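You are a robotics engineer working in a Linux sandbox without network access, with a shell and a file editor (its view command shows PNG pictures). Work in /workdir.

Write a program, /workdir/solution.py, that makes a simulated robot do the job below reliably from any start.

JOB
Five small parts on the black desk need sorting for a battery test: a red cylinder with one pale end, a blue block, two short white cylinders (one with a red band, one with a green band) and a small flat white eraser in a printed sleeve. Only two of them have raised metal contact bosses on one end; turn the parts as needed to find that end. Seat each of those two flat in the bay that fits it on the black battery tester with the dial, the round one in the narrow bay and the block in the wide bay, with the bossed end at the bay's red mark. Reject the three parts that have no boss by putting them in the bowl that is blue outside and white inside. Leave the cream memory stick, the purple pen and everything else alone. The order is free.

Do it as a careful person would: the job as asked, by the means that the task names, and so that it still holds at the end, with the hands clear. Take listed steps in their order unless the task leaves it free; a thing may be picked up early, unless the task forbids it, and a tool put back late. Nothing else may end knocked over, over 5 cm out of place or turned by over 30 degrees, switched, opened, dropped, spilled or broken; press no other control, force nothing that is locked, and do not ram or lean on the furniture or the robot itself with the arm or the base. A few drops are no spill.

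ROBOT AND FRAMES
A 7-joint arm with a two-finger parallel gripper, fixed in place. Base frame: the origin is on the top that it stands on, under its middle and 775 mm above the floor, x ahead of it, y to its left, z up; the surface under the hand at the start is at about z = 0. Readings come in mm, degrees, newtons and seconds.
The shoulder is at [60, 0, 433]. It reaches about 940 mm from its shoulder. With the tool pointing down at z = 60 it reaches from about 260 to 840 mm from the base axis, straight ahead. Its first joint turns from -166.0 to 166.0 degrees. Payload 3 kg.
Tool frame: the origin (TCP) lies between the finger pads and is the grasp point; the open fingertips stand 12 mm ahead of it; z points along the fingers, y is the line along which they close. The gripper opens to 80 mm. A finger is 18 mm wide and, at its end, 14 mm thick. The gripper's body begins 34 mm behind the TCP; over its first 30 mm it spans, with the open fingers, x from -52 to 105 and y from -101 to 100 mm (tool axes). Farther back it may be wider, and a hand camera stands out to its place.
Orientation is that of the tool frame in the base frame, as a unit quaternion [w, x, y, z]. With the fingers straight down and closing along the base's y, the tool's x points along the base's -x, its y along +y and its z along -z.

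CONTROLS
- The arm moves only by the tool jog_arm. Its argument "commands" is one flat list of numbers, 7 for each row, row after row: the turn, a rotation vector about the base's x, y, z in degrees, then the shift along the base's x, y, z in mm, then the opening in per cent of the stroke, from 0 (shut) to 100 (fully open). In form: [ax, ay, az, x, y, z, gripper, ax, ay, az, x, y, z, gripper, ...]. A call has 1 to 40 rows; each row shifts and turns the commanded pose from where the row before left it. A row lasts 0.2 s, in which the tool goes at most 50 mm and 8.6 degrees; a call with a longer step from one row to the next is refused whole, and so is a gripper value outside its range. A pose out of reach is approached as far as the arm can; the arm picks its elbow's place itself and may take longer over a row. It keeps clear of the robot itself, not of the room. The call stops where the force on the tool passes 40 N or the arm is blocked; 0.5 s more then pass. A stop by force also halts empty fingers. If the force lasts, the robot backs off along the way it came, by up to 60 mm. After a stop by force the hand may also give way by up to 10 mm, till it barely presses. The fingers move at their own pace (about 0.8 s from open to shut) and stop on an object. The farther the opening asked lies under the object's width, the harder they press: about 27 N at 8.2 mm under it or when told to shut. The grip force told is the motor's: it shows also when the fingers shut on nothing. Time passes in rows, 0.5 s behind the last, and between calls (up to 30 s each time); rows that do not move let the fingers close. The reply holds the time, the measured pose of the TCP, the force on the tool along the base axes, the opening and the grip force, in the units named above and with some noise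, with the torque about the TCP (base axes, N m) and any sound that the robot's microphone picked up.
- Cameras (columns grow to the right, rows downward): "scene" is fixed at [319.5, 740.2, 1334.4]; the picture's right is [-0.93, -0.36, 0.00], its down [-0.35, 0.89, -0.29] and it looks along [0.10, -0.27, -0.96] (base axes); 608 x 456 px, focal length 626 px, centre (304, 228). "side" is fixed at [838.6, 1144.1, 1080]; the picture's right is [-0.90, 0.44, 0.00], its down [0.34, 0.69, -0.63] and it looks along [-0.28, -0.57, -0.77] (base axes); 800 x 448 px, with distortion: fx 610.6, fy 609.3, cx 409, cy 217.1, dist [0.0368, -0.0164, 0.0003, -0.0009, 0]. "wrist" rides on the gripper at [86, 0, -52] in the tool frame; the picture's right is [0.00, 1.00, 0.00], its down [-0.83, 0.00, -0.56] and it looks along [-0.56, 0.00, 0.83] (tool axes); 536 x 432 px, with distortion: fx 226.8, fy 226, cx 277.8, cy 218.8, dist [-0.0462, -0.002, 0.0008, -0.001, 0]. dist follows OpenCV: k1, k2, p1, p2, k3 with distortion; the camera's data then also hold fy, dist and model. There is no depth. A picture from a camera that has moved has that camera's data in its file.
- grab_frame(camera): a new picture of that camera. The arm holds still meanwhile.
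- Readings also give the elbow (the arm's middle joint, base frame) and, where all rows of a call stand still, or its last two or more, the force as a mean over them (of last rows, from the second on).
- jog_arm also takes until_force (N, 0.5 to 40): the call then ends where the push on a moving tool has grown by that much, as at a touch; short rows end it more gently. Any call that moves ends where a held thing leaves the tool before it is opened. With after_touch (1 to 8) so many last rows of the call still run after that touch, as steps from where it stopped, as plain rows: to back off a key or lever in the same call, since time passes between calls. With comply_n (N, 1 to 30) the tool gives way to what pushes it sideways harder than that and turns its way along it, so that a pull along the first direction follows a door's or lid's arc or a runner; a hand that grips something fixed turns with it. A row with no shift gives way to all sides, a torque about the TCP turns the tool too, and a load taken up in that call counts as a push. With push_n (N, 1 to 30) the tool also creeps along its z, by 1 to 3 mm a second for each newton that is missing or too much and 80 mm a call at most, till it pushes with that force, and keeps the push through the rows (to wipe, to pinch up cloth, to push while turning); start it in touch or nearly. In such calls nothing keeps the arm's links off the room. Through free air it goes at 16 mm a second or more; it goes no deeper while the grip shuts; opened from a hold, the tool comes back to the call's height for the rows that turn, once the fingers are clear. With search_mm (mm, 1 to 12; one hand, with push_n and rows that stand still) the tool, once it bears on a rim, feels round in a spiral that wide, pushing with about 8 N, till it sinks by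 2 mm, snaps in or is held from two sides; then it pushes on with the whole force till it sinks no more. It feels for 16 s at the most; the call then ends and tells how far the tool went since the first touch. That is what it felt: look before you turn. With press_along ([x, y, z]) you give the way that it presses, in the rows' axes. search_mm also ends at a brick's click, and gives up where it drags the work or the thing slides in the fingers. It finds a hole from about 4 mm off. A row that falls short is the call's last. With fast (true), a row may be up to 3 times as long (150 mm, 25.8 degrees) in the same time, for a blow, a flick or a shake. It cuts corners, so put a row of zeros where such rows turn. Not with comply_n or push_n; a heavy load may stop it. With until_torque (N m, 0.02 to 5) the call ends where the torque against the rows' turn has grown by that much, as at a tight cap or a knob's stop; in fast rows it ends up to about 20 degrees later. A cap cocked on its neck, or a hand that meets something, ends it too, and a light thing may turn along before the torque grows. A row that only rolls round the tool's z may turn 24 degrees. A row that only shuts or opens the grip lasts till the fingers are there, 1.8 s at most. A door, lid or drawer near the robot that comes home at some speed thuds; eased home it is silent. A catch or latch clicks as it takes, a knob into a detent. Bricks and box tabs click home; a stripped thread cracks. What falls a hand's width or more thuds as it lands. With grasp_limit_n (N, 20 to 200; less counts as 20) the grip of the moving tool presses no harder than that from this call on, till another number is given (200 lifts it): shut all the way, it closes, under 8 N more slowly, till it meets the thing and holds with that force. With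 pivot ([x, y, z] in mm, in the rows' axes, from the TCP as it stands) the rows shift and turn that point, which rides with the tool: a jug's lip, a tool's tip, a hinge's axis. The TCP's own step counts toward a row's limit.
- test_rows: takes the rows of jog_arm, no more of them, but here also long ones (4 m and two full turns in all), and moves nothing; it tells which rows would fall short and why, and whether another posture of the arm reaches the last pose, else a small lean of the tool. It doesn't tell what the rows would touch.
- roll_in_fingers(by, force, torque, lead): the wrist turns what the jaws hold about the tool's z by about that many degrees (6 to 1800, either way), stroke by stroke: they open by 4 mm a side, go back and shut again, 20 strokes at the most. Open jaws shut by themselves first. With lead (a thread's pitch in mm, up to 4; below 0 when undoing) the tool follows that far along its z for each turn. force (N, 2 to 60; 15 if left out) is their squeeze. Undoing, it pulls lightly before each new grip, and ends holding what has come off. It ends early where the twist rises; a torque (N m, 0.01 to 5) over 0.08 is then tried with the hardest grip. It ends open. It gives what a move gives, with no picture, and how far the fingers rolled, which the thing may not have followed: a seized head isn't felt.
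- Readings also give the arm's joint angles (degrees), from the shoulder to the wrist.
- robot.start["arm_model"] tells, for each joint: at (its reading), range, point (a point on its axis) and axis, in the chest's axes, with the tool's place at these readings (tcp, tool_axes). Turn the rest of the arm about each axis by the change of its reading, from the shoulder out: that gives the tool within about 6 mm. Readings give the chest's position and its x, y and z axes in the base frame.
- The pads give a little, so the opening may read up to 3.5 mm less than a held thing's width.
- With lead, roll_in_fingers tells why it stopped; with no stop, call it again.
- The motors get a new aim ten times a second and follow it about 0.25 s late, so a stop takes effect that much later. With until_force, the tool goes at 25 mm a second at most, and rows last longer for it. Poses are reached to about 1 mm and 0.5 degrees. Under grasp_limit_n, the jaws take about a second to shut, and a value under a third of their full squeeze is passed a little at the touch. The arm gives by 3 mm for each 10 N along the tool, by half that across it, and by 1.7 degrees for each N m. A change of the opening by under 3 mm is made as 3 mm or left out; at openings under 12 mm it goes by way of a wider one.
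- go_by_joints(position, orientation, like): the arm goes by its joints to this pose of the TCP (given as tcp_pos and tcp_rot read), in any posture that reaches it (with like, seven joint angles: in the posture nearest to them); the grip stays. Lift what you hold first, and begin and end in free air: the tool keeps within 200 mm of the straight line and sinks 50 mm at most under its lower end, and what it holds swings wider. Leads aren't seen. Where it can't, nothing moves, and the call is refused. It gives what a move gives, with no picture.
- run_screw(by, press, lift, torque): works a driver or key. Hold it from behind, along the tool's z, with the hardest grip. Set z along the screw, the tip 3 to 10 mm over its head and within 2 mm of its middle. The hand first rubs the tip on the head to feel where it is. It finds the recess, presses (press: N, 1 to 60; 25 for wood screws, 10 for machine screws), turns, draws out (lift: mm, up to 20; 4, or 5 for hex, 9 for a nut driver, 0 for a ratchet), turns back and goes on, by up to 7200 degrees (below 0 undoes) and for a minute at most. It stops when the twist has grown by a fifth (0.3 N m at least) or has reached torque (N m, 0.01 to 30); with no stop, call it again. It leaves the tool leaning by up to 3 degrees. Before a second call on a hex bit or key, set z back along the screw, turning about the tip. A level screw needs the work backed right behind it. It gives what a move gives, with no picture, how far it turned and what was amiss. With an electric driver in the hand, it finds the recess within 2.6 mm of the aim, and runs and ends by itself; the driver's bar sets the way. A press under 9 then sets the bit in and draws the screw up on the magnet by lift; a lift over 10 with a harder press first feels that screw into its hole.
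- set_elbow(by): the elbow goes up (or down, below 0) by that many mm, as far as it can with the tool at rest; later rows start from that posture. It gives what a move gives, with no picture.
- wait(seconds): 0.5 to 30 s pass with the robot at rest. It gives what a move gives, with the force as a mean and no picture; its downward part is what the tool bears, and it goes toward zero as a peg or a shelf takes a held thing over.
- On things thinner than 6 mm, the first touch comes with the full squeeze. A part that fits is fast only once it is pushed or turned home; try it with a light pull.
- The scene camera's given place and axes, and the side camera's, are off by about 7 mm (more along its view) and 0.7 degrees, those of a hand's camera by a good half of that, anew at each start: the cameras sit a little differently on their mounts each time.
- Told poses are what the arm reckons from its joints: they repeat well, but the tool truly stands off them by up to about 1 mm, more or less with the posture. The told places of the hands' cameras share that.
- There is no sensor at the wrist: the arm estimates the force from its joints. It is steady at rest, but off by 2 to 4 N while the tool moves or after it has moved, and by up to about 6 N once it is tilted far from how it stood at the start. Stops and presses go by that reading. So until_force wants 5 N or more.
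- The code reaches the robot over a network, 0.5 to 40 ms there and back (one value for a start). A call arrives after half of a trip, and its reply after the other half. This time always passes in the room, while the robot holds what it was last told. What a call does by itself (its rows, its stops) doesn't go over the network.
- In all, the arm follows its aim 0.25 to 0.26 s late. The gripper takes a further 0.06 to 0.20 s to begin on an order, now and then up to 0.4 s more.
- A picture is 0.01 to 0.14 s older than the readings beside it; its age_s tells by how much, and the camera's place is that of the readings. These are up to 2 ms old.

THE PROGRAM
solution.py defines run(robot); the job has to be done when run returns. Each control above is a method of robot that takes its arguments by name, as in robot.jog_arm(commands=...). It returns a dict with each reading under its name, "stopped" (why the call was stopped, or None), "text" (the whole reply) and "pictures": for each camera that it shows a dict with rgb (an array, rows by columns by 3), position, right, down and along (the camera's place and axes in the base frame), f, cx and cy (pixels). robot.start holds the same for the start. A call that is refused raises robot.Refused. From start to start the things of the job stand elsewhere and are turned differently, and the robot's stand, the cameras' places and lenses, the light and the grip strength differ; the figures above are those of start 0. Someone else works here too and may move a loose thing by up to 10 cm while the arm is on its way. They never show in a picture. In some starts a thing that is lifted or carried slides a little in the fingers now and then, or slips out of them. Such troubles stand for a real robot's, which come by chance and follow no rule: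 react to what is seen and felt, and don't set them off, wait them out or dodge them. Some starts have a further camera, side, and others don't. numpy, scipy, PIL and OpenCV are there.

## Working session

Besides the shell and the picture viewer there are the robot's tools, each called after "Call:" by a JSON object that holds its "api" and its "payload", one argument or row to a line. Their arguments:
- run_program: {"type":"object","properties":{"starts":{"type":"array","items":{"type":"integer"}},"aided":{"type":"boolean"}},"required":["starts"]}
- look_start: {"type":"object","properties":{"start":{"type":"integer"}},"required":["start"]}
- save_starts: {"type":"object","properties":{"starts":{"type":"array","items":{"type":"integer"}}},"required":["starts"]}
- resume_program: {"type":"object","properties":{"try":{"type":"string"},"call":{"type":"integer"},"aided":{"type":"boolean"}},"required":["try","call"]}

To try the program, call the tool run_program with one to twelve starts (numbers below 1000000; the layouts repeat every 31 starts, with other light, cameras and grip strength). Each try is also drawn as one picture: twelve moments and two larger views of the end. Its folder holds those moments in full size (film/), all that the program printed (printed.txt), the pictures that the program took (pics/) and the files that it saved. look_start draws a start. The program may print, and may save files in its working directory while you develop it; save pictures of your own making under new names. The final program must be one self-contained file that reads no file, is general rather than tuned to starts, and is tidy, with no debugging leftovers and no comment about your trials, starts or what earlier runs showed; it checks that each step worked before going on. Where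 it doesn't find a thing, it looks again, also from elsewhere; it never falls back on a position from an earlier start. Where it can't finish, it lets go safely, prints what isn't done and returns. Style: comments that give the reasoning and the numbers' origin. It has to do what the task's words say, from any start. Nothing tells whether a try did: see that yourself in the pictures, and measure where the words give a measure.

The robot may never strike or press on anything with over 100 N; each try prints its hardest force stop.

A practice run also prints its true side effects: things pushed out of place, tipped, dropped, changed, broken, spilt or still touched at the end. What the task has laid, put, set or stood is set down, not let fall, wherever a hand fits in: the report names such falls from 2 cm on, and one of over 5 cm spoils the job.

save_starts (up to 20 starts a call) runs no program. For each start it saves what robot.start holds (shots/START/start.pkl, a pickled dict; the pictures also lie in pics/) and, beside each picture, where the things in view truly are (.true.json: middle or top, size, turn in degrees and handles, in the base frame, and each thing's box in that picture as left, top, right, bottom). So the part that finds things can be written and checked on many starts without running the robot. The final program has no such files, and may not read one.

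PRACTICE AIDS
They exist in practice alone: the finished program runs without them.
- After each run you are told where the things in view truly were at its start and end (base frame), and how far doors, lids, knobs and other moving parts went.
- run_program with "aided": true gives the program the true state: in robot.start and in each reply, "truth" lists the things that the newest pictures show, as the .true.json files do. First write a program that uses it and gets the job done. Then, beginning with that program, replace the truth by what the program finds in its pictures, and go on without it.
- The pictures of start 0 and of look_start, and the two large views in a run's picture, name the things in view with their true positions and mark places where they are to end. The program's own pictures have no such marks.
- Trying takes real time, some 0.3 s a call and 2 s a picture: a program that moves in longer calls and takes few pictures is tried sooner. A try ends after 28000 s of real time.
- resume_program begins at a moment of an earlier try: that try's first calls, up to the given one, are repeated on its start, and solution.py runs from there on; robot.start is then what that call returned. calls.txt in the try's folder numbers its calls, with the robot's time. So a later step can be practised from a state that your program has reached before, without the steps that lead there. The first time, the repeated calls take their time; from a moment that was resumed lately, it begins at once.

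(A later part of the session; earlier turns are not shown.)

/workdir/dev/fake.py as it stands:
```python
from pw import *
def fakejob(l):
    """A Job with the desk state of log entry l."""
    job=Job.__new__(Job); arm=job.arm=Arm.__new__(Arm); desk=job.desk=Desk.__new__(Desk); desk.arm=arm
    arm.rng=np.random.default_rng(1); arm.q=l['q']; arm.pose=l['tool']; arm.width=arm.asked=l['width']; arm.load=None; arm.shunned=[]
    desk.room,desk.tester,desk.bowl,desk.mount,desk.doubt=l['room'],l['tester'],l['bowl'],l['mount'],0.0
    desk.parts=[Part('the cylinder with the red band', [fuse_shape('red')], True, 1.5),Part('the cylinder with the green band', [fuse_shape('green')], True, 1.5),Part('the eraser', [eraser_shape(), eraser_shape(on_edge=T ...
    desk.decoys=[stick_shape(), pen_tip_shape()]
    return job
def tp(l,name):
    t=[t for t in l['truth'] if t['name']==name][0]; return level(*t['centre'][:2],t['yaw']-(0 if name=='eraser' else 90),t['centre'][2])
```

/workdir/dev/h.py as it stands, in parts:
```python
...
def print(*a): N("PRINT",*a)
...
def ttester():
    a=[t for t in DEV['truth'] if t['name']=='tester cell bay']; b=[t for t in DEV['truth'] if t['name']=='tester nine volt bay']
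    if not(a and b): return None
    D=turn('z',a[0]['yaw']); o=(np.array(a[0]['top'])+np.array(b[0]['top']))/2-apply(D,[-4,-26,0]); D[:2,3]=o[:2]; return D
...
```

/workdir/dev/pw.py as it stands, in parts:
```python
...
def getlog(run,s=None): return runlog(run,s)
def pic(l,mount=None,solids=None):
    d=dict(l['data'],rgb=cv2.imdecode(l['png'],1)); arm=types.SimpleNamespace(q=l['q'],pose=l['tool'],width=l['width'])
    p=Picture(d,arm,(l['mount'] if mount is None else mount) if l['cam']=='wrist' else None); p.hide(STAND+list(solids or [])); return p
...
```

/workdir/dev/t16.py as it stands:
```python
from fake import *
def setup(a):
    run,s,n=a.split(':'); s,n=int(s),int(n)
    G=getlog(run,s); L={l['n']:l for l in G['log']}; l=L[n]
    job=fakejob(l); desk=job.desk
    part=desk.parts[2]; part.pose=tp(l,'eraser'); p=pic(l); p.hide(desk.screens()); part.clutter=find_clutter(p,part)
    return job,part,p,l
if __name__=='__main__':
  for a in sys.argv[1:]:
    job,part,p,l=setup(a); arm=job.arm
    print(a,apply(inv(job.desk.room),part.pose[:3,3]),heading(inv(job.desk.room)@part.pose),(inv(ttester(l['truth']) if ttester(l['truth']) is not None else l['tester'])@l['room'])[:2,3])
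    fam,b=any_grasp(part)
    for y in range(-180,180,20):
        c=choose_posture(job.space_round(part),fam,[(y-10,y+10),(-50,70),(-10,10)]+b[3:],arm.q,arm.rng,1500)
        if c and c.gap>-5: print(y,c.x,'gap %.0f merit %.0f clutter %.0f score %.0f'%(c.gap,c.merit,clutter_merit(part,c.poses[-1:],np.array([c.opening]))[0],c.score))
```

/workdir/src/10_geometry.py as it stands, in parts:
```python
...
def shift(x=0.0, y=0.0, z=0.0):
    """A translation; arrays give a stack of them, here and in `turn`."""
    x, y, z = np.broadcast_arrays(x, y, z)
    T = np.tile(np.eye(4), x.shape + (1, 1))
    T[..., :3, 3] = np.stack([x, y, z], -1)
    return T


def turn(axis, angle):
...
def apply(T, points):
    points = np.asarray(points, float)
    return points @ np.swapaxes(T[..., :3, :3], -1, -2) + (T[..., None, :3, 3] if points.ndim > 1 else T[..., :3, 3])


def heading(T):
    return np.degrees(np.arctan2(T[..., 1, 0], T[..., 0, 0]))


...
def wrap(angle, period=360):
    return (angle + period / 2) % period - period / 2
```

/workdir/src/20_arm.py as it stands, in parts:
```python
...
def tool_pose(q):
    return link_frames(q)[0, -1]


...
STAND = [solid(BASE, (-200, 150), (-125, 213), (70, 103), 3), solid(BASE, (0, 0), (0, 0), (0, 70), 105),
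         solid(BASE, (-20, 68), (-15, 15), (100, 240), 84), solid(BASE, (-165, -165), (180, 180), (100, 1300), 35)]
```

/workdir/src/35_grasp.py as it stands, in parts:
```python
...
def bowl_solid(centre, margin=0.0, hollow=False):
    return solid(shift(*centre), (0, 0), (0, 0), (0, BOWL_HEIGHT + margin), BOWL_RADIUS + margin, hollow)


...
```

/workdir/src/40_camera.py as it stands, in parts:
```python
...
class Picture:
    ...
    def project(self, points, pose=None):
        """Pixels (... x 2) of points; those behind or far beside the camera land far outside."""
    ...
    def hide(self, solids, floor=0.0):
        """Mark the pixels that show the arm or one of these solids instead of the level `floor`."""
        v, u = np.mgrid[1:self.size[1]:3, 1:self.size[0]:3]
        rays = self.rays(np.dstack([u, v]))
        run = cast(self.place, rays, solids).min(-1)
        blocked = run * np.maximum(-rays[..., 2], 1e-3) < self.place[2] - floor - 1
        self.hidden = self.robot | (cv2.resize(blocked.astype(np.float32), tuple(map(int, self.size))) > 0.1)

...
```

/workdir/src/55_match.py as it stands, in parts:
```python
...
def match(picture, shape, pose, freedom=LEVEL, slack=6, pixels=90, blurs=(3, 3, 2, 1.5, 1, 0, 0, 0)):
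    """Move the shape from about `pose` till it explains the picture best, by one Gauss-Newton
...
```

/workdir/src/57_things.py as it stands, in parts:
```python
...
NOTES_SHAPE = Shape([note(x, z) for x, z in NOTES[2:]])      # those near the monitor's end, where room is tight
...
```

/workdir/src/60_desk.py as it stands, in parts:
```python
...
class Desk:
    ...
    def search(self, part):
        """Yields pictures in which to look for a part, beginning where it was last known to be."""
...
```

```bash
cd /workdir; cat src/55_match*; cat src/40_camera*; cat dev/t23.py dev/load.py
```

```text
# ======================================================================================
# Finding things: a shape is drawn as the camera would see it, and moved till it matches.
# ======================================================================================

class Shape:
    """Flat faces (paint, corners anticlockwise from outside) in drawing order. The colour of
    each paint is taken from the picture, so light and colour cast don't matter; a paint's
    first word is the tone that it must then turn out to have. `size` is a part's length, width
    and height as it lies; `spot` is the middle of the bright patch by which it is first noticed."""

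    def __init__(self, faces, size=(0, 0, 0), spot=(0, 0), symmetric=False):
        self.paints = list(dict.fromkeys(paint for paint, _ in faces))
        self.corners = np.concatenate([corners for _, corners in faces]).astype(float)
        ends = np.cumsum([len(corners) for _, corners in faces])
        self.faces = [(self.paints.index(paint) + 1, slice(end - len(corners), end))
                      for (paint, corners), end in zip(faces, ends)]
        self.anchors = np.array([corners[0] for _, corners in faces], float)
        self.normals = np.array([np.cross(np.subtract(c[1], c[0]), np.subtract(c[2], c[1])) for _, c in faces])
        self.radius = norm(np.ptp(self.corners, axis=0)) / 2
        self.size, self.spot, self.symmetric = np.array(size, float), np.array(spot, float), symmetric


def circle(radius, a=0.0, b=0.0, count=12):
    angles = np.arange(count) * 360 / count
    return np.c_[a + radius * cos(angles), b + radius * sin(angles)]


def oblong(a, b):
    return np.array([(a[0], b[0]), (a[1], b[0]), (a[1], b[1]), (a[0], b[1])], float)


def flat(paint, outline, z):
    """A level face with that outline in (x, y)."""
    return [(paint, np.c_[outline, np.full(len(outline), z)])]


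def cap(paint, outline, x, facing):
    """An end face with that outline in (y, z), facing along +x (1) or -x (-1)."""
    return [(paint, np.c_[np.full(len(outline), x), outline][::facing])]


def tube(paint, outline, x0, x1):
    """The sides of a body with that outline in (y, z); a list gives each side its own paint."""
    paints = [paint] * len(outline) if isinstance(paint, str) else paint
    return [(name, np.array([(x0, *a), (x0, *b), (x1, *b), (x1, *a)]))
            for name, a, b in zip(paints, outline, np.roll(outline, -1, 0))]


def has_tone(tone, colour, ground):
    """Whether a colour is of that tone; the limits lie halfway between the tones as seen."""
    red, green, blue = colour + 10
    return {'red': red > 1.25 * max(green, blue), 'green': green > 1.08 * max(red, blue - 5),
            'blue': blue > 1.3 * red and blue > 1.05 * green, 'purple': min(red, blue) > 1.1 * green,
            'yellow': min(red, green) > 1.15 * blue,
            'pale': colour.min() > 0.65 * colour.max() and colour.mean() > 1.2 * ground.mean() + 12}.get(tone, True)


class Match(namedtuple('Match', 'shape pose quality overlap tones seen grain')):
    """A shape's best pose. `quality` is the share of the contrast near it that it explains,
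    `overlap` how well it covers what stands out there, `seen` how much of it is in sight."""

    @property
    def score(self):
        return self.quality + self.overlap


# Ways in which a shape may move, as rows (shift, turn vector) in its own frame.
SLIDE, LEVEL, LEVEL_AND_UP = np.eye(6)[:2], np.eye(6)[[0, 1, 5]], np.eye(6)[[0, 1, 2, 5]]


class Window:
    """The part of a picture round a shape, binned so that drawing stays cheap."""

    def __init__(self, picture, shape, pose, slack, pixels):
        self.picture, self.shape = picture, shape
        corners = apply(pose, shape.corners)
        self.grain = picture.grain(corners.mean(0))
        outline = picture.project(corners)
        margin = (slack + 4) / max(self.grain, 0.2) + 3
        self.corner = np.clip(outline.min(0) - margin, 0, picture.size).astype(int)
        end = np.clip(outline.max(0) + margin, 0, picture.size).astype(int)
        self.bin = max(int(np.ceil((end - self.corner).max() / pixels)), 1)
        self.columns, self.rows = (end - self.corner) // self.bin
        self.empty = min(self.columns, self.rows) < 6 or self.grain <= 0
        if not self.empty:
            self.rgb, self.usable = self.cut(picture.rgb), self.cut(picture.hidden)[..., 0] == 0
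            v, u = np.mgrid[:3 * self.rows, :3 * self.columns] // 3
            self.cell = (v * self.columns + u) * (len(shape.paints) + 1)
            self.slopes = np.dstack([u / self.columns - 0.5, v / self.rows - 0.5])[::3, ::3].reshape(-1, 2)

    def cut(self, image):
        (u, v), n = self.corner, self.bin
        image = image[v:v + self.rows * n, u:u + self.columns * n]
        return image.reshape(self.rows, n, self.columns, n, -1).mean((1, 3))

    def cover(self, pose, blur):
        """The share of each pixel that the ground and each paint take: 3 x 3 samples, blurred."""
        shape = self.shape
        outline = (self.picture.project(apply(pose, shape.corners)) - self.corner + 0.5) * 3 / self.bin - 0.5
        outline = np.round(np.clip(outline, -2000, 2000) * 16).astype(np.int32)
        facing = ((apply(inv(pose), self.picture.place) - shape.anchors) * shape.normals).sum(1) > 0
        canvas = np.zeros(self.cell.shape, np.uint8)
        for (paint, corners), drawn in zip(shape.faces, facing):
            if drawn:
                cv2.fillConvexPoly(canvas, outline[corners], paint, shift=4)
        count = len(shape.paints) + 1
        shares = np.bincount((self.cell + canvas).ravel(), minlength=self.rows * self.columns * count)
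        shares = shares.reshape(self.rows, self.columns, count).astype(np.float32) / 9
        return cv2.GaussianBlur(shares, (0, 0), np.hypot(blur, 0.8 / self.bin)).reshape(-1, count)


def moved(pose, motion):
    step = shift(*motion[:3])
    step[:3, :3] = Rotation.from_rotvec(motion[3:]).as_matrix()
    return pose @ step


def match(picture, shape, pose, freedom=LEVEL, slack=6, pixels=90, blurs=(3, 3, 2, 1.5, 1, 0, 0, 0)):
    """Move the shape from about `pose` till it explains the picture best, by one Gauss-Newton
    step at each of the blurs. Returns a Match, or None if the shape is out of sight."""
    window = Window(picture, shape, pose, slack, pixels)
    if window.empty:
        return None
    pixel = window.grain * window.bin
    freedom = freedom * np.repeat([1, 1.5 / shape.radius], 3)       # a unit moves the rim by about 1 mm
    ring = np.ones((2 * int(3.5 / pixel + 1.5) + 1,) * 2, np.uint8)
    trust = 1.0
    for blur in (*blurs, None):
        usable = window.usable.astype(np.float32)
        image = window.rgb * usable[..., None]
        if blur:        # what is hidden must not bleed into the rest
            image = cv2.GaussianBlur(image, (0, 0), blur) / (cv2.GaussianBlur(usable, (0, 0), blur)[..., None] + 1e-6)
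        image, cover = image.reshape(-1, 3), window.cover(pose, blur or 0)
        body = 1 - cover[:, 0]
        near = cv2.dilate((body > 0.2).reshape(usable.shape).astype(np.uint8), ring).ravel() * usable.ravel()
        if body @ near < 4:
            return None
        weight = near * trust
        basis = np.c_[cover, window.slopes * cover[:, :1]]
        gram = (basis.T * weight) @ basis + 0.05 * np.eye(basis.shape[1])
        mean = weight @ image / weight.sum()
        colours = mean + np.linalg.solve(gram, (basis.T * weight) @ (image - mean))
        colours[-2:] -= mean
        error = image - basis @ colours
        contrast = ((image - colours[0] - window.slopes @ colours[-2:]) ** 2).sum(1)
        if blur is None:
            break
        # Clutter beside the thing and highlights on it count for little.
        trust = 1 / (1 + (error ** 2).sum(1) / (0.3 * (near * body) @ contrast / (near @ body) + 1))
        probe = pixel * (0.5 + 0.3 * blur)
        rates = np.array([(window.cover(moved(pose, probe * way), blur) - window.cover(moved(pose, -probe * way), blur))
                          @ colours[:-2] for way in freedom]) / (2 * probe)
        # The part of a move that other colours would explain as well says nothing about the pose.
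        rates = (rates - basis @ np.linalg.solve(gram, (basis.T * weight) @ rates)).reshape(len(freedom), -1)
        weighted = rates * np.repeat(near * trust, 3)
        normal = weighted @ rates.T
        damping = (0.003 * normal.diagonal().max() + 1e-6) * np.eye(len(freedom))
        step = np.linalg.solve(normal + damping, weighted @ error.ravel())
        step *= min(1.0, pixel * (2 + blur) / (norm(step) + 1e-9))
        pose = moved(pose, step @ freedom)
    areas = near @ cover
    least = max(3, 0.003 * areas[1:].sum())
    shown = {paint: colours[i + 1] for i, paint in enumerate(shape.paints) if areas[i + 1] > least}
    tones = all(has_tone(paint.split()[0], shown.get(paint, colours[0]), colours[0]) for paint in shape.paints)
    outline = picture.project(apply(pose, shape.corners))
    whole, drawn = (cv2.contourArea(cv2.convexHull(points.astype(np.float32)))
                    for points in (outline, np.clip(outline, 0, picture.size)))
    seen = (body @ near) / body.sum() * drawn / max(whole, 1e-6)
    there = contrast > 0.1 * (near * body) @ contrast / (near @ body)
    overlap = near @ (there & (body > 0.3)) / (near @ (there | (body > 0.3)) + 1e-6)
    quality = 1 - near @ (error ** 2).sum(1) / (near @ contrast + 1e-6)
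    return Match(shape, pose, quality, overlap, tones, seen, window.grain)


def top_view(picture, frame, x, y, z, cell):
    """The picture as a map of the level z over the ranges x, y of a frame: (colours, which
    cells it shows, the cells' places)."""
    v, u = np.mgrid[y[0]:y[1]:cell, x[0]:x[1]:cell]
    places = apply(frame, np.dstack([u, v, np.full(u.shape, z)]))
    pixels = picture.project(places).astype(np.float32)
    hidden = cv2.remap(picture.hidden.astype(np.uint8), pixels, None, cv2.INTER_NEAREST, borderValue=1)
    return cv2.remap(picture.rgb, pixels, None, cv2.INTER_LINEAR), hidden == 0, places


def standing_out(colours, shown, reach):
    """How much brighter each cell is than the ground within `reach` cells (a top-hat filter)."""
    bright = np.where(shown, np.sqrt(cv2.GaussianBlur(colours.max(-1), (0, 0), 0.6)), 99).astype(np.float32)
    ground = cv2.morphologyEx(bright, cv2.MORPH_OPEN, np.ones((reach, reach)))
    return np.where(shown & (ground < 99), np.maximum(bright - ground - 0.7, 0), 0).astype(np.float32)


def bright_spots(picture, frame, x, y, z, width, most):
    """Level poses of the patches about that wide which stand out most, x along their length."""
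    colours, shown, places = top_view(picture, frame, x, y, z, width / 6)
    excess = cv2.morphologyEx(standing_out(colours, shown, 25), cv2.MORPH_OPEN, np.ones((3, 3)))      # no thin lines
    response = cv2.GaussianBlur(excess, (0, 0), 3)
    rows, columns = np.nonzero((response == cv2.dilate(response, np.ones((7, 7)))) & (response > 0.5))
    spots = []
    for i in np.argsort(-response[rows, columns])[:3 * most]:
        around = np.s_[max(rows[i] - 24, 0):rows[i] + 25, max(columns[i] - 24, 0):columns[i] + 25]
        middle, core = places[rows[i], columns[i]], np.maximum(excess[around] - 0.5 * response[rows[i], columns[i]], 0)
        for _ in range(4):
            weight = core * np.exp(-(norm(places[around] - middle, axis=-1) / (1.7 * width)) ** 4)
            middle = np.tensordot(weight, places[around], 2) / (weight.sum() + 1e-9)
        offsets = (places[around] - middle) @ [1, 1j, 0]
        if all(norm(spot[:2, 3] - middle[:2]) > width / 2 for spot in spots):
            spots.append(level(*middle[:2], np.degrees(np.angle((weight * offsets ** 2).sum())) / 2))
    return spots[:most]


def recognise(picture, shape, spot, height):
    """The best match of a shape whose middle lies at that height, begun from a bright spot."""
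    turns = (0, 90) if shape.symmetric else (0, 180, 90, 270)
    starts = [spot @ level(0, 0, angle, height) @ shift(*-shape.spot) for angle in turns]
    rough = [match(picture, shape, pose, slack=10, pixels=45, blurs=(2, 1.5, 1, 0.5)) for pose in starts]
    rough = [m for m in rough if m]
    if not rough:
        return None
    return match(picture, shape, max(rough, key=lambda m: m.quality + 0.1 * m.tones).pose, blurs=(1.5, 1, 0, 0, 0))
# ======================================================================================
# Pictures.
# ======================================================================================

def told_pose(data):
    """A camera's pose as the robot tells it: x to the right, y down and z along the view."""
    pose = shift(*data['position'])
    pose[:3, :3] = Rotation.from_matrix(np.array([data['right'], data['down'], data['along']], float).T).as_matrix()
    return pose


def white_balanced(rgb):
    """The colours without the cast of light and camera. Every view is full of the black desk,
    whose red and blue are 1.08 and 1.01 times its green in the mean over many lights."""
    pixels = cv2.blur(rgb, (5, 5))[::4, ::4].reshape(-1, 3)
    bright = pixels.max(1)
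    desk = pixels[(bright > 8) & (bright < 60) & (bright < 1.7 * pixels.min(1))]
    if len(desk) < 200:
        return rgb
    return np.minimum(rgb * (np.float32([1.08, 1, 1.01]) / np.median(desk / desk[:, 1:2], 0)), 255)


class Picture:
    """One picture with its camera, and with the arm as it stood. The hand's camera is placed
    by its `mount` in the tool frame, which can be calibrated; a fixed one as it is told."""

    def __init__(self, data, arm, mount=None):
        self.rgb = white_balanced(np.array(data['rgb'], np.float32)[..., :3])
        self.tool = arm.pose
        self.pose = told_pose(data) if mount is None else self.tool @ mount
        self.focal = np.array([data['f'], data.get('fy', data['f'])], float)
        self.centre = np.array([data['cx'], data['cy']], float)
        self.dist = np.array(data.get('dist', [0] * 5), float)
        self.size = np.array(self.rgb.shape[1::-1])
        self.robot = self.robot_mask(arm.q, arm.width)
        self.hidden = self.robot

    @property
    def place(self):
        return self.pose[:3, 3]

    def project(self, points, pose=None):
        """Pixels (... x 2) of points; those behind or far beside the camera land far outside."""
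        pose = self.pose if pose is None else pose
        p = (np.asarray(points, float) - pose[:3, 3]) @ pose[:3, :3]
        depth = np.maximum(p[..., 2], 1e-3)
        x, y = p[..., 0] / depth, p[..., 1] / depth
        k1, k2, p1, p2, k3 = self.dist
        r2 = np.minimum(x * x + y * y, 3.0)
        gain = 1 + r2 * (k1 + r2 * (k2 + r2 * k3))
        x, y = np.clip(x, -9, 9), np.clip(y, -9, 9)
        return np.stack([x * gain + 2 * p1 * x * y + p2 * (r2 + 2 * x * x),
                         y * gain + 2 * p2 * x * y + p1 * (r2 + 2 * y * y)], -1) * self.focal + self.centre

    def rays(self, pixels):
        pixels = np.asarray(pixels, float)
        K = np.array([[self.focal[0], 0, self.centre[0]], [0, self.focal[1], self.centre[1]], [0, 0, 1]])
        flat = cv2.undistortPointsIter(pixels.reshape(-1, 1, 2), K, self.dist, None, None, (3, 20, 1e-7))[:, 0]
        return unit(np.c_[flat, np.ones(len(flat))] @ self.pose[:3, :3].T).reshape(pixels.shape[:-1] + (3,))

    def on_level(self, pixels, z):
        rays = self.rays(pixels)
        return self.place + rays * ((z - self.place[2]) / np.minimum(rays[..., 2:], -1e-3))

    def shows(self, points):
        pixels = self.project(points)
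        u, v = np.moveaxis(np.clip(pixels, 0, self.size - 1).astype(int), -1, 0)
        return ((pixels > 6) & (pixels < self.size - 7)).all(-1) & ~self.hidden[v, u]

    def grain(self, points):
        """About how many mm a pixel covers at these points."""
        return (points - self.place) @ self.pose[:3, 2] / self.focal[0]

    def hide(self, solids, floor=0.0):
        """Mark the pixels that show the arm or one of these solids instead of the level `floor`."""
        v, u = np.mgrid[1:self.size[1]:3, 1:self.size[0]:3]
        rays = self.rays(np.dstack([u, v]))
        run = cast(self.place, rays, solids).min(-1)
        blocked = run * np.maximum(-rays[..., 2], 1e-3) < self.place[2] - floor - 1
        self.hidden = self.robot | (cv2.resize(blocked.astype(np.float32), tuple(map(int, self.size))) > 0.1)

    def robot_mask(self, posture, opening):
        """The pixels that the arm may cover, with a margin for the camera's own error."""
        centres = sphere_centres(link_frames(posture), opening + 3)[0]     # the fingers' corners stand out
        far = norm(centres - self.place, axis=1)
        on_hand = far.min() < 40
        mask = np.zeros(self.size[::-1], np.uint8)
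        ring = np.linspace(0, 2 * np.pi, 16)[:, None]
        for centre, radius, distance, link in zip(centres, SPHERES[:, 4], far, SPHERE_LINK):
            way = (centre - self.place) / distance
            if distance < radius + 25 or way @ self.pose[:3, 2] < 0.35:
                continue
            radius += 3 if on_hand and link == 7 else 6 + 0.012 * distance
            side = unit(np.cross(way, self.pose[:3, 0]))
            outline = self.project(centre + radius * (np.cos(ring) * side + np.sin(ring) * np.cross(way, side)))
            cv2.fillConvexPoly(mask, cv2.convexHull(np.round(outline).astype(np.int32)), 1)
        return mask > 0


def in_sight(places, points, solids):
    """Whether no solid lies between each place and each point; both broadcast as ... x 3."""
    way = points - places
    return cast(places, unit(way), solids).min(-1) > norm(way, axis=-1) - 6


def viewing(mount, opening, spots, solids, distance, side=(0, 0), slack=12, yaw=(-180, 180)):
    """(family, bounds) of hand poses whose camera shows the spots in the part of its picture
    above the fingers, from about that distance and from within about `slack` degrees of a
    `side`, which is (heading, angle off the vertical)."""
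    target = spots.mean(0)
    wanted = (turn('z', side[0]) @ turn('y', side[1]))[:3, 2]

    def family(x):
        yaw, pitch, roll, u, v, far = x.T
        camera = hand_down(yaw, pitch, roll) @ mount
        way = (camera[:, :3, :3] @ unit(np.c_[u, v, np.ones(len(x))])[..., None])[..., 0]
        camera[:, :3, 3] = target - way * (far * distance)[:, None]
        p = apply(inv(camera), spots)
        framed = (np.abs(p[..., 0]) < p[..., 2]) & (p[..., 1] > -0.85 * p[..., 2]) & (p[..., 1] < 0.28 * p[..., 2])
        seen = (framed & in_sight(camera[:, None, :3, 3], spots, solids)).mean(1)
        off = np.degrees(np.arccos(np.clip(-way @ wanted, -1, 1)))
        merit = 60 * (seen - 1) - 0.15 / slack * np.maximum(off - slack, 0) ** 2 - 30 * np.log(far) ** 2
        return (camera @ inv(mount))[:, None], np.full(len(x), opening), merit - 0.001 * (pitch ** 2 + 3 * roll ** 2)

    return family, [yaw, (-15, 55), (-30, 30), (-0.4, 0.4), (-0.55, 0.1), (0.75, 1.8)]


def triangulate(places, points):
    """Where the rays from several cameras' places through their own guesses of some points meet."""
    rays = unit(np.array(points) - np.array(places)[:, None])
    across = np.eye(3) - rays[..., :, None] * rays[..., None, :]
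    return np.linalg.solve(across.sum(0), (across @ np.array(places)[:, None, :, None]).sum(0))[..., 0]
from t16 import *
for a in sys.argv[1:]:
    job,part,p,l=setup(a); arm=job.arm
    fam,b=any_grasp(part)
    for k in range(5):
        c=arm.choose(job.space_round(part),fam,b,3000)
        g=c.poses[-1]; way=(g@shift(z=FINGERTIP))[:3,3]-part.pose[:3,3]; rk=way@g[:3,1]
        print(a,c.x.round(1),'open %.0f rake %.0f gap %.0f merit %.0f clutter %.0f sweep %.0f score %.0f'%(c.opening,rk,c.gap,c.merit,clutter_merit(part,c.poses[-1:],np.array([c.opening]))[0],sweep_merit(part,(rk*g[:3,1])[None])[0],c.score),flush=True)
import glob
def source(upto='99'):
    return '\n\n'.join(open(f).read() for f in sorted(glob.glob('/workdir/src/[0-9]*.py')) if f.split('/')[-1][:2]<=upto)
```

```bash
cd /workdir/dev; cat t16.py; cat > t24.py <<'E'
from t16 import *
import glob
# notes fit study: for all aided logs, the picture used by fit_notes
rows=[]
for f in sorted(glob.glob('/workdir/runs/0[2-4]*_start*/log.pkl')):
    try: L=pickle.load(open(f,'rb'))
    except Exception as e: continue
    ls=[l for l in L['log'] if 'fit_notes' in l['stack']]
    if not ls: continue
    tr=L['start'].get('truth')
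    if not tr: continue
    a=[t for t in tr if t['name']=='tester cell bay']; b=[t for t in tr if t['name']=='tester nine volt bay']
    if not(a and b): continue
    D=turn('z',a[0]['yaw']); o=(np.array(a[0]['top'])+np.array(b[0]['top']))/2-apply(D,[-4,-26,0]); D[:2,3]=o[:2]
    rows.append((f.split('/')[-2],D,ls[-1],len(ls)))
pickle.dump(rows,open('notes_set.pkl','wb')); print(len(rows),[r[0] for r in rows])
E
python3 t24.py
```

```text
from fake import *
def setup(a):
    run,s,n=a.split(':'); s,n=int(s),int(n)
    G=getlog(run,s); L={l['n']:l for l in G['log']}; l=L[n]
    job=fakejob(l); desk=job.desk
    part=desk.parts[2]; part.pose=tp(l,'eraser'); p=pic(l); p.hide(desk.screens()); part.clutter=find_clutter(p,part)
    return job,part,p,l
if __name__=='__main__':
  for a in sys.argv[1:]:
    job,part,p,l=setup(a); arm=job.arm
    print(a,apply(inv(job.desk.room),part.pose[:3,3]),heading(inv(job.desk.room)@part.pose),(inv(ttester(l['truth']) if ttester(l['truth']) is not None else l['tester'])@l['room'])[:2,3])
    fam,b=any_grasp(part)
    for y in range(-180,180,20):
        c=choose_posture(job.space_round(part),fam,[(y-10,y+10),(-50,70),(-10,10)]+b[3:],arm.q,arm.rng,1500)
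        if c and c.gap>-5: print(y,c.x,'gap %.0f merit %.0f clutter %.0f score %.0f'%(c.gap,c.merit,clutter_merit(part,c.poses[-1:],np.array([c.opening]))[0],c.score))
15 ['035_start1000', '035_start1005', '035_start1031', '035_start1036', '036_start119', '036_start130', '038_start200', '047_start291', '047_start307', '047_start322', '047_start338', '047_start353', '047_start369', '047_start384', '047_start400']
```

```bash
cd /workdir/dev; cat fake.py; cat > t25.py <<'E'
from fake import *
rows=pickle.load(open('notes_set.pkl','rb'))
ims=[]
for name,D,l,n in rows:
    p=pic(l); p.hide(STAND+[bowl_solid(l['bowl'])])
    found=match(p, NOTES_SHAPE, l['room'], slack=20, pixels=200, blurs=(6, 4, 4, 3, 3, 2, 1, 1, 0, 0))
    f2=match(p, NOTES_SHAPE, found.pose, slack=8, pixels=300, blurs=(1,1,0,0,0,0))
    f3=match(p, NOTES_SHAPE, D, slack=8, pixels=300, blurs=(1,1,0,0,0,0))
    e=lambda R:'%s %.1f'%((inv(D@shift(0,250))@R@shift(0,250))[:2,3].round(1),heading(inv(D)@R))
    print(name,n,'in',e(l['room']),'out',e(found.pose),'q %.2f ov %.2f seen %.2f'%(found.quality,found.overlap,found.seen),'fine',e(f2.pose),'q %.2f'%f2.quality,'fromtrue',e(f3.pose),'cam',apply(inv(D),p.place).round(),'tester',e(l['tester']))
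    if name.endswith(('291','322')):
        im=cv2.resize(p.rgb.astype(np.uint8),None,fx=2,fy=2,interpolation=cv2.INTER_CUBIC)
        for R,c in ((D,(0,255,0)),(found.pose,(255,0,0))):
            for _,s in NOTES_SHAPE.faces:
                cv2.polylines(im,[((p.project(apply(R,NOTES_SHAPE.corners[s]))+.25)*2*16).astype(np.int32)],True,c,1,cv2.LINE_AA,4)
        ims.append(im[:600])
cv2.imwrite('o.png',np.vstack(ims)[...,::-1])
E
python3 t25.py
```

```text
from pw import *
def fakejob(l):
    """A Job with the desk state of log entry l."""
    job=Job.__new__(Job); arm=job.arm=Arm.__new__(Arm); desk=job.desk=Desk.__new__(Desk); desk.arm=arm
    arm.rng=np.random.default_rng(1); arm.q=l['q']; arm.pose=l['tool']; arm.width=arm.asked=l['width']; arm.load=None; arm.shunned=[]
    desk.room,desk.tester,desk.bowl,desk.mount,desk.doubt=l['room'],l['tester'],l['bowl'],l['mount'],0.0
    desk.parts=[Part('the cylinder with the red band', [fuse_shape('red')], True, 1.5),Part('the cylinder with the green band', [fuse_shape('green')], True, 1.5),Part('the eraser', [eraser_shape(), eraser_shape(on_edge=True)], False, 1.75),Part('the red cylinder', [cell_shape()], True, 1.5, NARROW_BAY),Part('the blue block', [block_shape(), block_shape(on_edge=True)], False, 1.5, WIDE_BAY)]
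    desk.decoys=[stick_shape(), pen_tip_shape()]
    return job
def tp(l,name):
    t=[t for t in l['truth'] if t['name']==name][0]; return level(*t['centre'][:2],t['yaw']-(0 if name=='eraser' else 90),t['centre'][2])
035_start1000 1 in [  1.8 -10.3] -0.1 out [-0.2 -0.2] -0.2 q 0.96 ov 0.93 seen 1.00 fine [-0.2  0.2] -0.1 q 0.95 fromtrue [-0.2  0.2] -0.1 cam [-215.   82.  315.] tester [-0.5  0.6] 0.1
035_start1005 1 in [-0.3 -4.4] -0.2 out [-0.  -2.1] -0.3 q 0.96 ov 0.93 seen 1.00 fine [ 0.1 -1.6] -0.2 q 0.95 fromtrue [ 0.2 -1.2] -0.2 cam [-231.   67.  318.] tester [0.3 0.4] 0.0
035_start1031 1 in [ 7.4 -5.6] 1.1 out [ 0.  -0.5] -0.1 q 0.95 ov 0.94 seen 1.00 fine [ 0.1 -0.3] -0.0 q 0.95 fromtrue [ 0.1 -0.2] -0.0 cam [-192.   70.  330.] tester [-0.7  0.7] 0.2
035_start1036 1 in [-6.9 19.5] 0.5 out [-0.4 -0.4] -0.1 q 0.96 ov 0.94 seen 1.00 fine [-0.5 -0.3] -0.1 q 0.94 fromtrue [-0.4 -0.1] -0.0 cam [-194.  106.  335.] tester [0.8 0.2] -0.1
036_start119 1 in [ 0.  13.6] 0.0 out [ 1.  -1.4] -0.2 q 0.95 ov 0.94 seen 1.00 fine [ 1. -1.] -0.1 q 0.94 fromtrue [ 0.9 -1.2] -0.1 cam [-194.  103.  327.] tester [0.2 0.3] 0.1
036_start130 1 in [-42.6   8.1] -0.2 out [ 0.4 -2.8] -0.4 q 0.95 ov 0.92 seen 1.00 fine [ 0.6 -2.2] -0.3 q 0.94 fromtrue [ 0.6 -2. ] -0.3 cam [-224.  108.  333.] tester [1.1 0. ] -0.2
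038_start200 1 in [ 0.7 10.8] 0.3 out [-1.6 -0.3] 0.1 q 0.95 ov 0.93 seen 1.00 fine [-1.6 -0. ] 0.2 q 0.95 fromtrue [-1.6 -0.1] 0.2 cam [-204.   97.  333.] tester [-1.1  0.2] 0.3
047_start291 1 in [-1.2  5.6] 0.2 out [-0.5 -7.5] -1.3 q 0.97 ov 0.93 seen 1.00 fine [-0.4 -6.7] -1.1 q 0.97 fromtrue [-0.  -4.9] -0.8 cam [-213.  -29.  286.] tester [ 1.4 -0.2] -0.5
047_start307 1 in [-5.1 -0.1] 0.3 out [-0.6 -1.6] -0.2 q 0.95 ov 0.93 seen 1.00 fine [-0.6 -1.8] -0.2 q 0.95 fromtrue [-0.4 -1.2] -0.1 cam [-223.   84.  343.] tester [0.5 0.1] 0.0
047_start322 1 in [ 7.5 -6.7] 0.3 out [ 0.5 -1.6] -0.4 q 0.95 ov 0.94 seen 1.00 fine [ 0.5 -1.5] -0.4 q 0.94 fromtrue [ 0.5 -1.1] -0.3 cam [-188.   73.  324.] tester [0.4 0.3] -0.1
047_start338 1 in [-2.5  3.9] 0.7 out [ 0.7 -2.5] -0.4 q 0.95 ov 0.92 seen 1.00 fine [ 0.7 -2.4] -0.4 q 0.94 fromtrue [ 0.8 -2.3] -0.4 cam [-220.   97.  334.] tester [1.8 0.3] -0.3
047_start353 1 in [-0.4  4. ] 0.2 out [ 0.2 -1.9] -0.4 q 0.95 ov 0.92 seen 1.00 fine [ 0.3 -1.3] -0.2 q 0.95 fromtrue [ 0.3 -1.2] -0.2 cam [-174.   70.  346.] tester [0.8 0.5] -0.1
047_start369 1 in [-0.9  2.7] 0.0 out [-1.  -2.5] -0.6 q 0.95 ov 0.92 seen 1.00 fine [-0.9 -2.2] -0.5 q 0.95 fromtrue [-0.8 -2.3] -0.6 cam [-206.   64.  360.] tester [1.4 0.5] -0.4
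047_start384 1 in [ 3.3 -1.2] 0.4 out [-1.7 -3.6] -0.5 q 0.97 ov 0.94 seen 1.00 fine [-1.4 -2.5] -0.3 q 0.96 fromtrue [-1.4 -2.1] -0.3 cam [-225.  -13.  298.] tester [-0.3  0.2] 0.2
047_start400 1 in [9.4 8.7] 0.9 out [-0.5 -2. ] -0.1 q 0.95 ov 0.93 seen 1.00 fine [-0.4 -1.8] -0.1 q 0.95 fromtrue [-0.3 -1.3] 0.0 cam [-202.   86.  341.] tester [ 0.  -0.1] 0.1
```

View /workdir/dev/o.png

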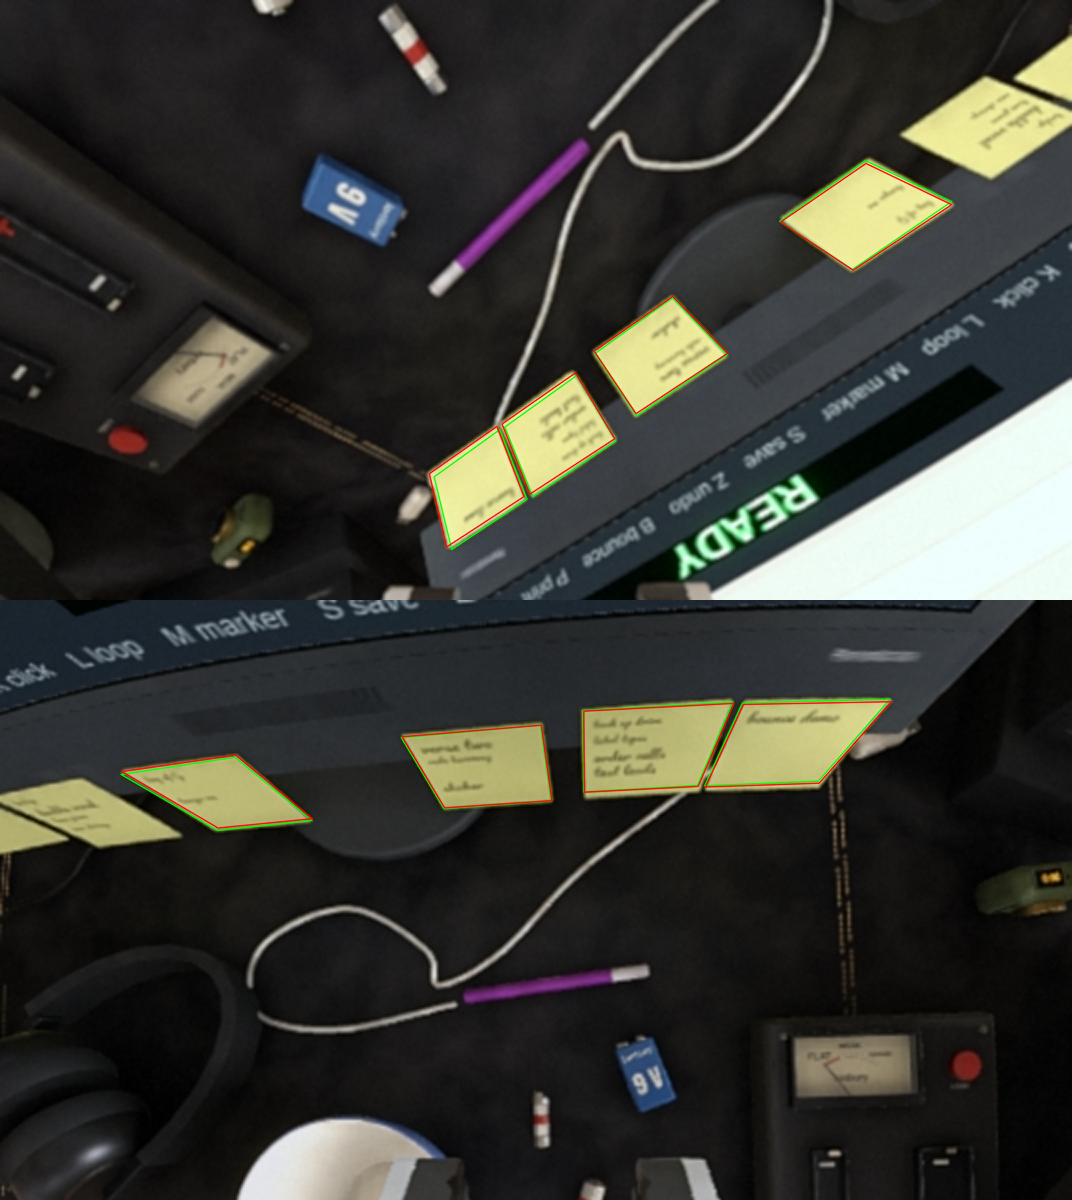

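```bash
cd /workdir/dev; cat > t26.py <<'E'
from fake import *
import glob,re
for f in sorted(glob.glob('/workdir/runs/0[2-4]*_start*/notes.txt')):
    t=open(f).read()
    blocks=re.split(r'===== ',t)
    for b in blocks:
        if b.startswith('the eraser'):
            m=re.search(r'pick x (\[.*?\]) gap (\S+) width (\S+)',b)
            if m:
                s=int(f.split('start')[1].split('/')[0])
                x=np.array(m.group(1).strip('[]').split(),float)
                if abs(x[1])>20 or 'slipped' in b or abs(wrap(x[0],180))>20:
                    print(f.split('/')[-2],s%31,x,m.group(2),m.group(3),'SLIP' if 'slipped' in b else '', 'NOTSEEN' if 'not seen' in b else '')
E
python3 t26.py; ls ../runs/047_start369; cat ../runs/047_start369/*.txt | grep -v "^\[" | head -5
```

```text
020_start11 11 [147.5  -3.6   2.7  -0.3   6.9] 25 12.2  
020_start3 3 [18.5 37.5  1.5 -1.   6.9] 25 12.3  
023_start1 1 [-172.1   23.8   -5.     1.     5.6] 16 12.0  
023_start14 14 [-25.6   2.3   5.    0.6   6.7] 24 12.2  
023_start18 18 [13.5 50.   2.4 -1.   6.7] 10 12.1  
023_start20 20 [ 0.6 46.7 -0.  -1.   6.1] 20 12.2  
023_start24 24 [-90.   14.7   0.4   0.8   7. ] 32 36.0  
023_start29 29 [ 7.7 46.9 -0.9  0.1  5.8] 17 12.4  
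026_start12 12 [172.2  53.7   1.7   0.9   5. ] 4 12.2  
026_start18 18 [13.3 51.7  2.1 -0.9  6.3] 10 12.3  
026_start20 20 [ 3.2 50.3 -3.2 -0.9  6.3] 14 12.2  
026_start28 28 [-161.9  -33.9   -5.1    0.3    6. ] 4 11.8  
026_start29 29 [12.3 45.8 -3.9 -0.2  6.4] 19 12.4  
027_start66 4 [40.5 49.3  1.4 -1.   7. ] 16 12.2  
027_start67 5 [148.5  47.2  -0.5  -0.8   6.9] 19 12.3  
027_start69 7 [95.7 23.1  2.3 -0.3  6.4] 24 35.9  
027_start78 16 [-40.1   3.5  -1.7  -0.5   6.6] 22 12.4  
027_start79 17 [-20.  -25.1  -0.3   0.3   6.6] 25 11.8  
027_start83 21 [-0.  21.  -4.1  0.1  6.2] 31 11.8  
027_start90 28 [-163.3  -33.8   -4.7    0.3    6.8] 4 12.0  
034_start105 12 [170.8  53.3   2.9   0.9   6.5] 5 12.4  
036_start119 26 [142.   44.3   2.9   0.7   6.8  -0.1] 27 11.9 SLIP 
036_start119 26 [89.   6.1  0.4 -0.   6.7 -0. ] 40 36.2  
036_start130 6 [97.6 49.7  1.7 -0.3  6.6 -0.1] 16 36.0 SLIP 
038_start200 14 [-152.2    5.    -2.6    0.2    6.7   -0. ] 23 11.9 SLIP 
047_start307 28 [-180.   -22.6   -2.1   -0.4    5.8   -0.5] 6 11.9  
047_start322 12 [171.4  54.    2.5   0.5   5.5  -0.2] 4 12.3  
047_start338 28 [-161.2  -33.6   -4.1    0.5    6.8   -0.3] 5 12.2 SLIP 
047_start338 28 [-156.2   37.7   -1.9    0.6    6.4    0. ] 25 12.6  
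047_start353 12 [173.9  53.5   0.3   0.6   5.7  -0.2] 5 12.5  
047_start369 28 [174.1 -21.8  -5.1  -0.6   5.8   0.1] 5 11.9 SLIP 
047_start384 12 [169.5  53.8   4.1   0.6   6.    0.1] 4 12.4  
047_start400 28 [ 16.1 -33.8  -4.3  -0.5   4.9   0.1] 3 11.7  
calls.txt
film
film.png
log.pkl
notes.txt
pics
printed.txt
solution.py
1 4.0 s jog_arm
2 5.4 s go_by_joints
3 6.7 s go_by_joints
4 6.8 s grab_frame
5 6.8 s grab_frame
```

```bash
cd /workdir/dev; cat > t27.py <<'E'
from fake import *
for a in sys.argv[1:]:
    run,s=a.split(':'); G=getlog(run,int(s)); print(a); on=False;k=0
    for m in G['moves']:
        if m['k']=='refused': continue
        if m['load'] is not None or on:
            T=tool_pose(m['q']); e=[t for t in (m['truth'] or []) if t['name']=='eraser']
            print(m['call'],m['k'],'dt %.1f w %.1f'%(m['dt'],m['w']),T[:3,3].round(),'tz',T[2,:3].round(2),apply(inv(T),e[0]['centre']).round(1) if e else '')
            on=m['load'] is not None
            if not on or m['w']<2.5: break
E
python3 t27.py 047:338 047:369 047:307
```

```text
047:338
45 jog_arm dt 1.5 w 12.2 [432. -22.  50.] tz [-0.55  0.06 -0.83] [ 8.1 -0.4 13.2]
46 go_by_joints dt 11.1 w 12.2 [461. -23.  63.] tz [-0.53  0.06 -0.84] [ 7.4 -0.6 13.9]
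47 go_by_joints dt 1.1 w 12.2 [462. -50.  76.] tz [-0.53  0.08 -0.84] [ 6.7 -0.2 14. ]
48 go_by_joints dt 1.4 w 11.9 [468. -60. 182.] tz [-0.45 -0.25 -0.86] [ 7.7 -0.8 13.2]
49 go_by_joints dt 1.0 w 11.9 [487. -16. 255.] tz [-0.45 -0.27 -0.85] [ 6.9 -0.3 13.5]
50 go_by_joints dt 1.2 w 11.9 [487.   2. 327.] tz [-0.47 -0.17 -0.86] [ 7.2 -0.7 12.9]
51 go_by_joints dt 1.0 w 11.9 [498.  18. 399.] tz [-0.5  -0.12 -0.85] [ 8.   0.4 13.6]
52 go_by_joints dt 1.2 w 11.9 [490.  52. 540.] tz [-0.51 -0.07 -0.86] [ 7.2 -0.5 15.7]
53 go_by_joints dt 1.4 w 11.9 [463. 122. 562.] tz [-0.29  0.39 -0.87] [ 7.1 -0.2 15.3]
54 go_by_joints dt 1.2 w 0.0 [446. 151. 540.] tz [-0.15  0.55 -0.82] [  75.2 -266.2  460.4]
047:369
62 jog_arm dt 2.0 w 11.9 [423. -23.  50.] tz [-0.37  0.08 -0.93] [-2.4  0.6 17.2]
63 go_by_joints dt 31.8 w 11.9 [465. -11.  49.] tz [-0.34 -0.2  -0.92] [-1.7 -0.  16.7]
64 go_by_joints dt 1.2 w 11.9 [500.  -6.  58.] tz [-0.08 -0.4  -0.91] [-1.6  0.4 17.1]
65 go_by_joints dt 1.1 w 11.9 [616.  23. 119.] tz [ 0.24 -0.53 -0.81] [-2.   0.6 17. ]
66 go_by_joints dt 0.9 w 11.9 [721.  78. 231.] tz [ 0.6  -0.51 -0.62] [-1.7 -1.6 17.5]
67 go_by_joints dt 1.3 w 11.9 [802. 181. 377.] tz [ 0.77 -0.54 -0.35] [-1.8 -0.5 17.8]
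68 go_by_joints dt 1.0 w 11.9 [830. 235. 492.] tz [ 0.93 -0.28 -0.22] [-1.8  0.2 17.2]
69 go_by_joints dt 2.2 w 11.9 [686. 482. 624.] tz [ 0.8   0.56 -0.21] [-2.  -0.4 17.1]
70 go_by_joints dt 2.5 w 11.9 [497. 544. 306.] tz [ 0.24  0.64 -0.73] [-1.6 -0.4 17.6]
71 go_by_joints dt 1.3 w 11.9 [513. 450. 184.] tz [-0.04  0.41 -0.91] [-0.8  0.  20.7]
72 go_by_joints dt 1.0 w 11.9 [536. 403. 156.] tz [-0.12  0.25 -0.96] [-1.5  0.7 20.4]
73 go_by_joints dt 1.6 w 11.9 [520. 398. 126.] tz [ 0.   -0.04 -1.  ] [-2.4  0.2 20.3]
74 go_by_joints dt 1.3 w 0.0 [468. 482. 161.] tz [-0.02 -0.13 -0.99] [  5.4  81.8 136.4]
047:307
41 jog_arm dt 1.5 w 11.9 [428. -23.  49.] tz [-0.38  0.03 -0.92] [-0.4 -0.5 15.7]
42 go_by_joints dt 30.9 w 11.9 [446. -14.  48.] tz [-0.37 -0.08 -0.92] [ 0.2  0.6 15.2]
43 go_by_joints dt 1.0 w 11.9 [496.   2.  65.] tz [-0.29 -0.38 -0.88] [ 0.2 -0.7 15.3]
44 go_by_joints dt 1.2 w 11.9 [542. -16. 147.] tz [ 0.04 -0.58 -0.82] [ 0.  -0.5 15.2]
45 go_by_joints dt 1.3 w 11.9 [646.  11. 298.] tz [ 0.62 -0.52 -0.59] [-1.9  0.3 17.5]
46 go_by_joints dt 0.9 w 11.9 [673.  19. 351.] tz [ 0.7  -0.48 -0.53] [-1.8  0.1 17.3]
47 go_by_joints dt 1.2 w 11.9 [716. 152. 532.] tz [ 0.89 -0.37 -0.28] [-2.   0.5 17.2]
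48 go_by_joints dt 2.3 w 11.9 [640. 348. 582.] tz [ 0.91  0.31 -0.26] [-2.6 -0.1 17.3]
49 go_by_joints dt 2.5 w 11.9 [517. 397. 423.] tz [ 0.42  0.57 -0.7 ] [-2.5 -0.3 17.7]
50 go_by_joints dt 1.2 w 11.9 [450. 389. 336.] tz [ 0.44  0.39 -0.81] [-2.8 -0.6 16.9]
51 go_by_joints dt 1.4 w 11.9 [394. 311. 209.] tz [ 0.46  0.   -0.89] [-1.9  0.3 17.7]
52 go_by_joints dt 1.0 w 11.9 [353. 256. 122.] tz [ 0.55 -0.04 -0.84] [-2.5  0.  17.4]
53 go_by_joints dt 1.8 w 11.9 [478. 306.  92.] tz [ 0.02 -0.22 -0.98] [-2.8 -0.3 17.7]
54 go_by_joints dt 1.0 w 11.9 [472. 410. 120.] tz [-0.1  -0.11 -0.99] [-3.  -0.  17.6]
55 go_by_joints dt 0.8 w 11.9 [415. 448. 107.] tz [-0.01  0.   -1.  ] [-2.9 -0.3 18. ]
58 jog_arm dt 3.2 w 11.9 [414. 449.  47.] tz [-0.01  0.   -1.  ] [-3.6 -1.1 17.7]
59 jog_arm dt 0.9 w 21.8 [414. 449.  47.] tz [-0.01  0.   -1.  ] [-0.5 -1.  34.7]
60 jog_arm dt 1.7 w 21.8 [415. 448.  77.] tz [-0.01  0.   -1.  ] [ 0.9 -0.3 64.9]
```

```bash
cd /workdir/dev; cat > t28.py <<'E'
from fake import *
import glob,collections
acc=collections.defaultdict(list)
for f in sorted(glob.glob('/workdir/runs/04[7]_start*/log.pkl'))+sorted(glob.glob('/workdir/runs/03[568]_start*/log.pkl')):
    G=pickle.load(open(f,'rb')); tr=G['start']['truth']; D=ttester(tr)
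    if D is None: continue
    for t in tr:
        c=t.get('centre',t.get('top'))
        acc[t['name']].append(apply(inv(D),c))
for k,v in acc.items(): print(k,len(v),np.mean(v,0).round(1),np.std(v,0).round(1))
print([ (t['name'],t.get('yaw')) for t in tr])
E
python3 t28.py
```

```text
aa cell 15 [-191.4  -47.2    7. ] [0.2 0.1 0. ]
tester cell bay 15 [-40.1 -26.   37. ] [0. 0. 0.]
nine volt battery 15 [-148.1   52.7    9. ] [0.3 0.3 0. ]
tester nine volt bay 15 [ 32.1 -26.   37. ] [0. 0. 0.]
cartridge fuse 30 [-171.4  -38.3    5. ] [48.5 59.1  0. ]
cereal bowl 15 [-329.8  -40.    34. ] [0.3 0.3 0. ]
eraser 15 [-71.8 313.5   4. ] [74.1 67.2  0. ]
piano a sharp one key 5 [-173.7 -496.2   18. ] [0. 0. 0.]
battery tester 7 [ 0.2  0.1 23. ] [0.1 0.1 0. ]
piano a one key 5 [-203.4 -511.8    6. ] [0. 0. 0.]
piano c sharp two key 5 [-139.8 -520.3   18. ] [0. 0. 0.]
piano b one key 5 [-185.7 -532.3    6. ] [0. 0. 0.]
piano d sharp two key 5 [-117.1 -535.8   18. ] [0. 0. 0.]
piano c two key 4 [-168.8 -542.2    6. ] [0. 0. 0.]
battery tester button 7 [48.3 52.4 38. ] [0.1 0.2 0. ]
piano f sharp two key 4 [ -82.5 -560.6   18. ] [0. 0. 0.]
piano d two key 2 [-148.2 -557.     6. ] [0. 0. 0.]
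piano g sharp two key 1 [ -60.6 -575.4   18. ] [0. 0. 0.]
computer power button 6 [  0.2 251.7 239. ] [0.1 0.3 0. ]
sticky note 26 [-207.9  239.4   66.1] [126.9   0.3   3.8]
right speaker 1 [222.3 324.  193. ] [0. 0. 0.]
camera record button 2 [133.2 171.3  45. ] [0. 0. 0.]
pocket camera 1 [120.5 165.6  21. ] [0. 0. 0.]
pen 4 [-206.9  116.8    5. ] [0. 0. 0.]
white charging cord 7 [-262.7  174.2    2. ] [0.2 0.2 0. ]
middle desk drawer 1 [-336.3   18.5  -89. ] [0. 0. 0.]
battery tester needle 1 [-30.9  45.4  37. ] [0. 0. 0.]
headphones 1 [-512.4   70.2   44. ] [0. 0. 0.]
[('aa cell', -20.0), ('tester cell bay', 180.0), ('nine volt battery', 20.0), ('tester nine volt bay', 180.0), ('cartridge fuse', 180.0), ('cereal bowl', 180.0), ('cartridge fuse', -160.0), ('eraser', -157.0), ('battery tester', 180.0), ('battery tester button', None), ('computer power button', None)]
```

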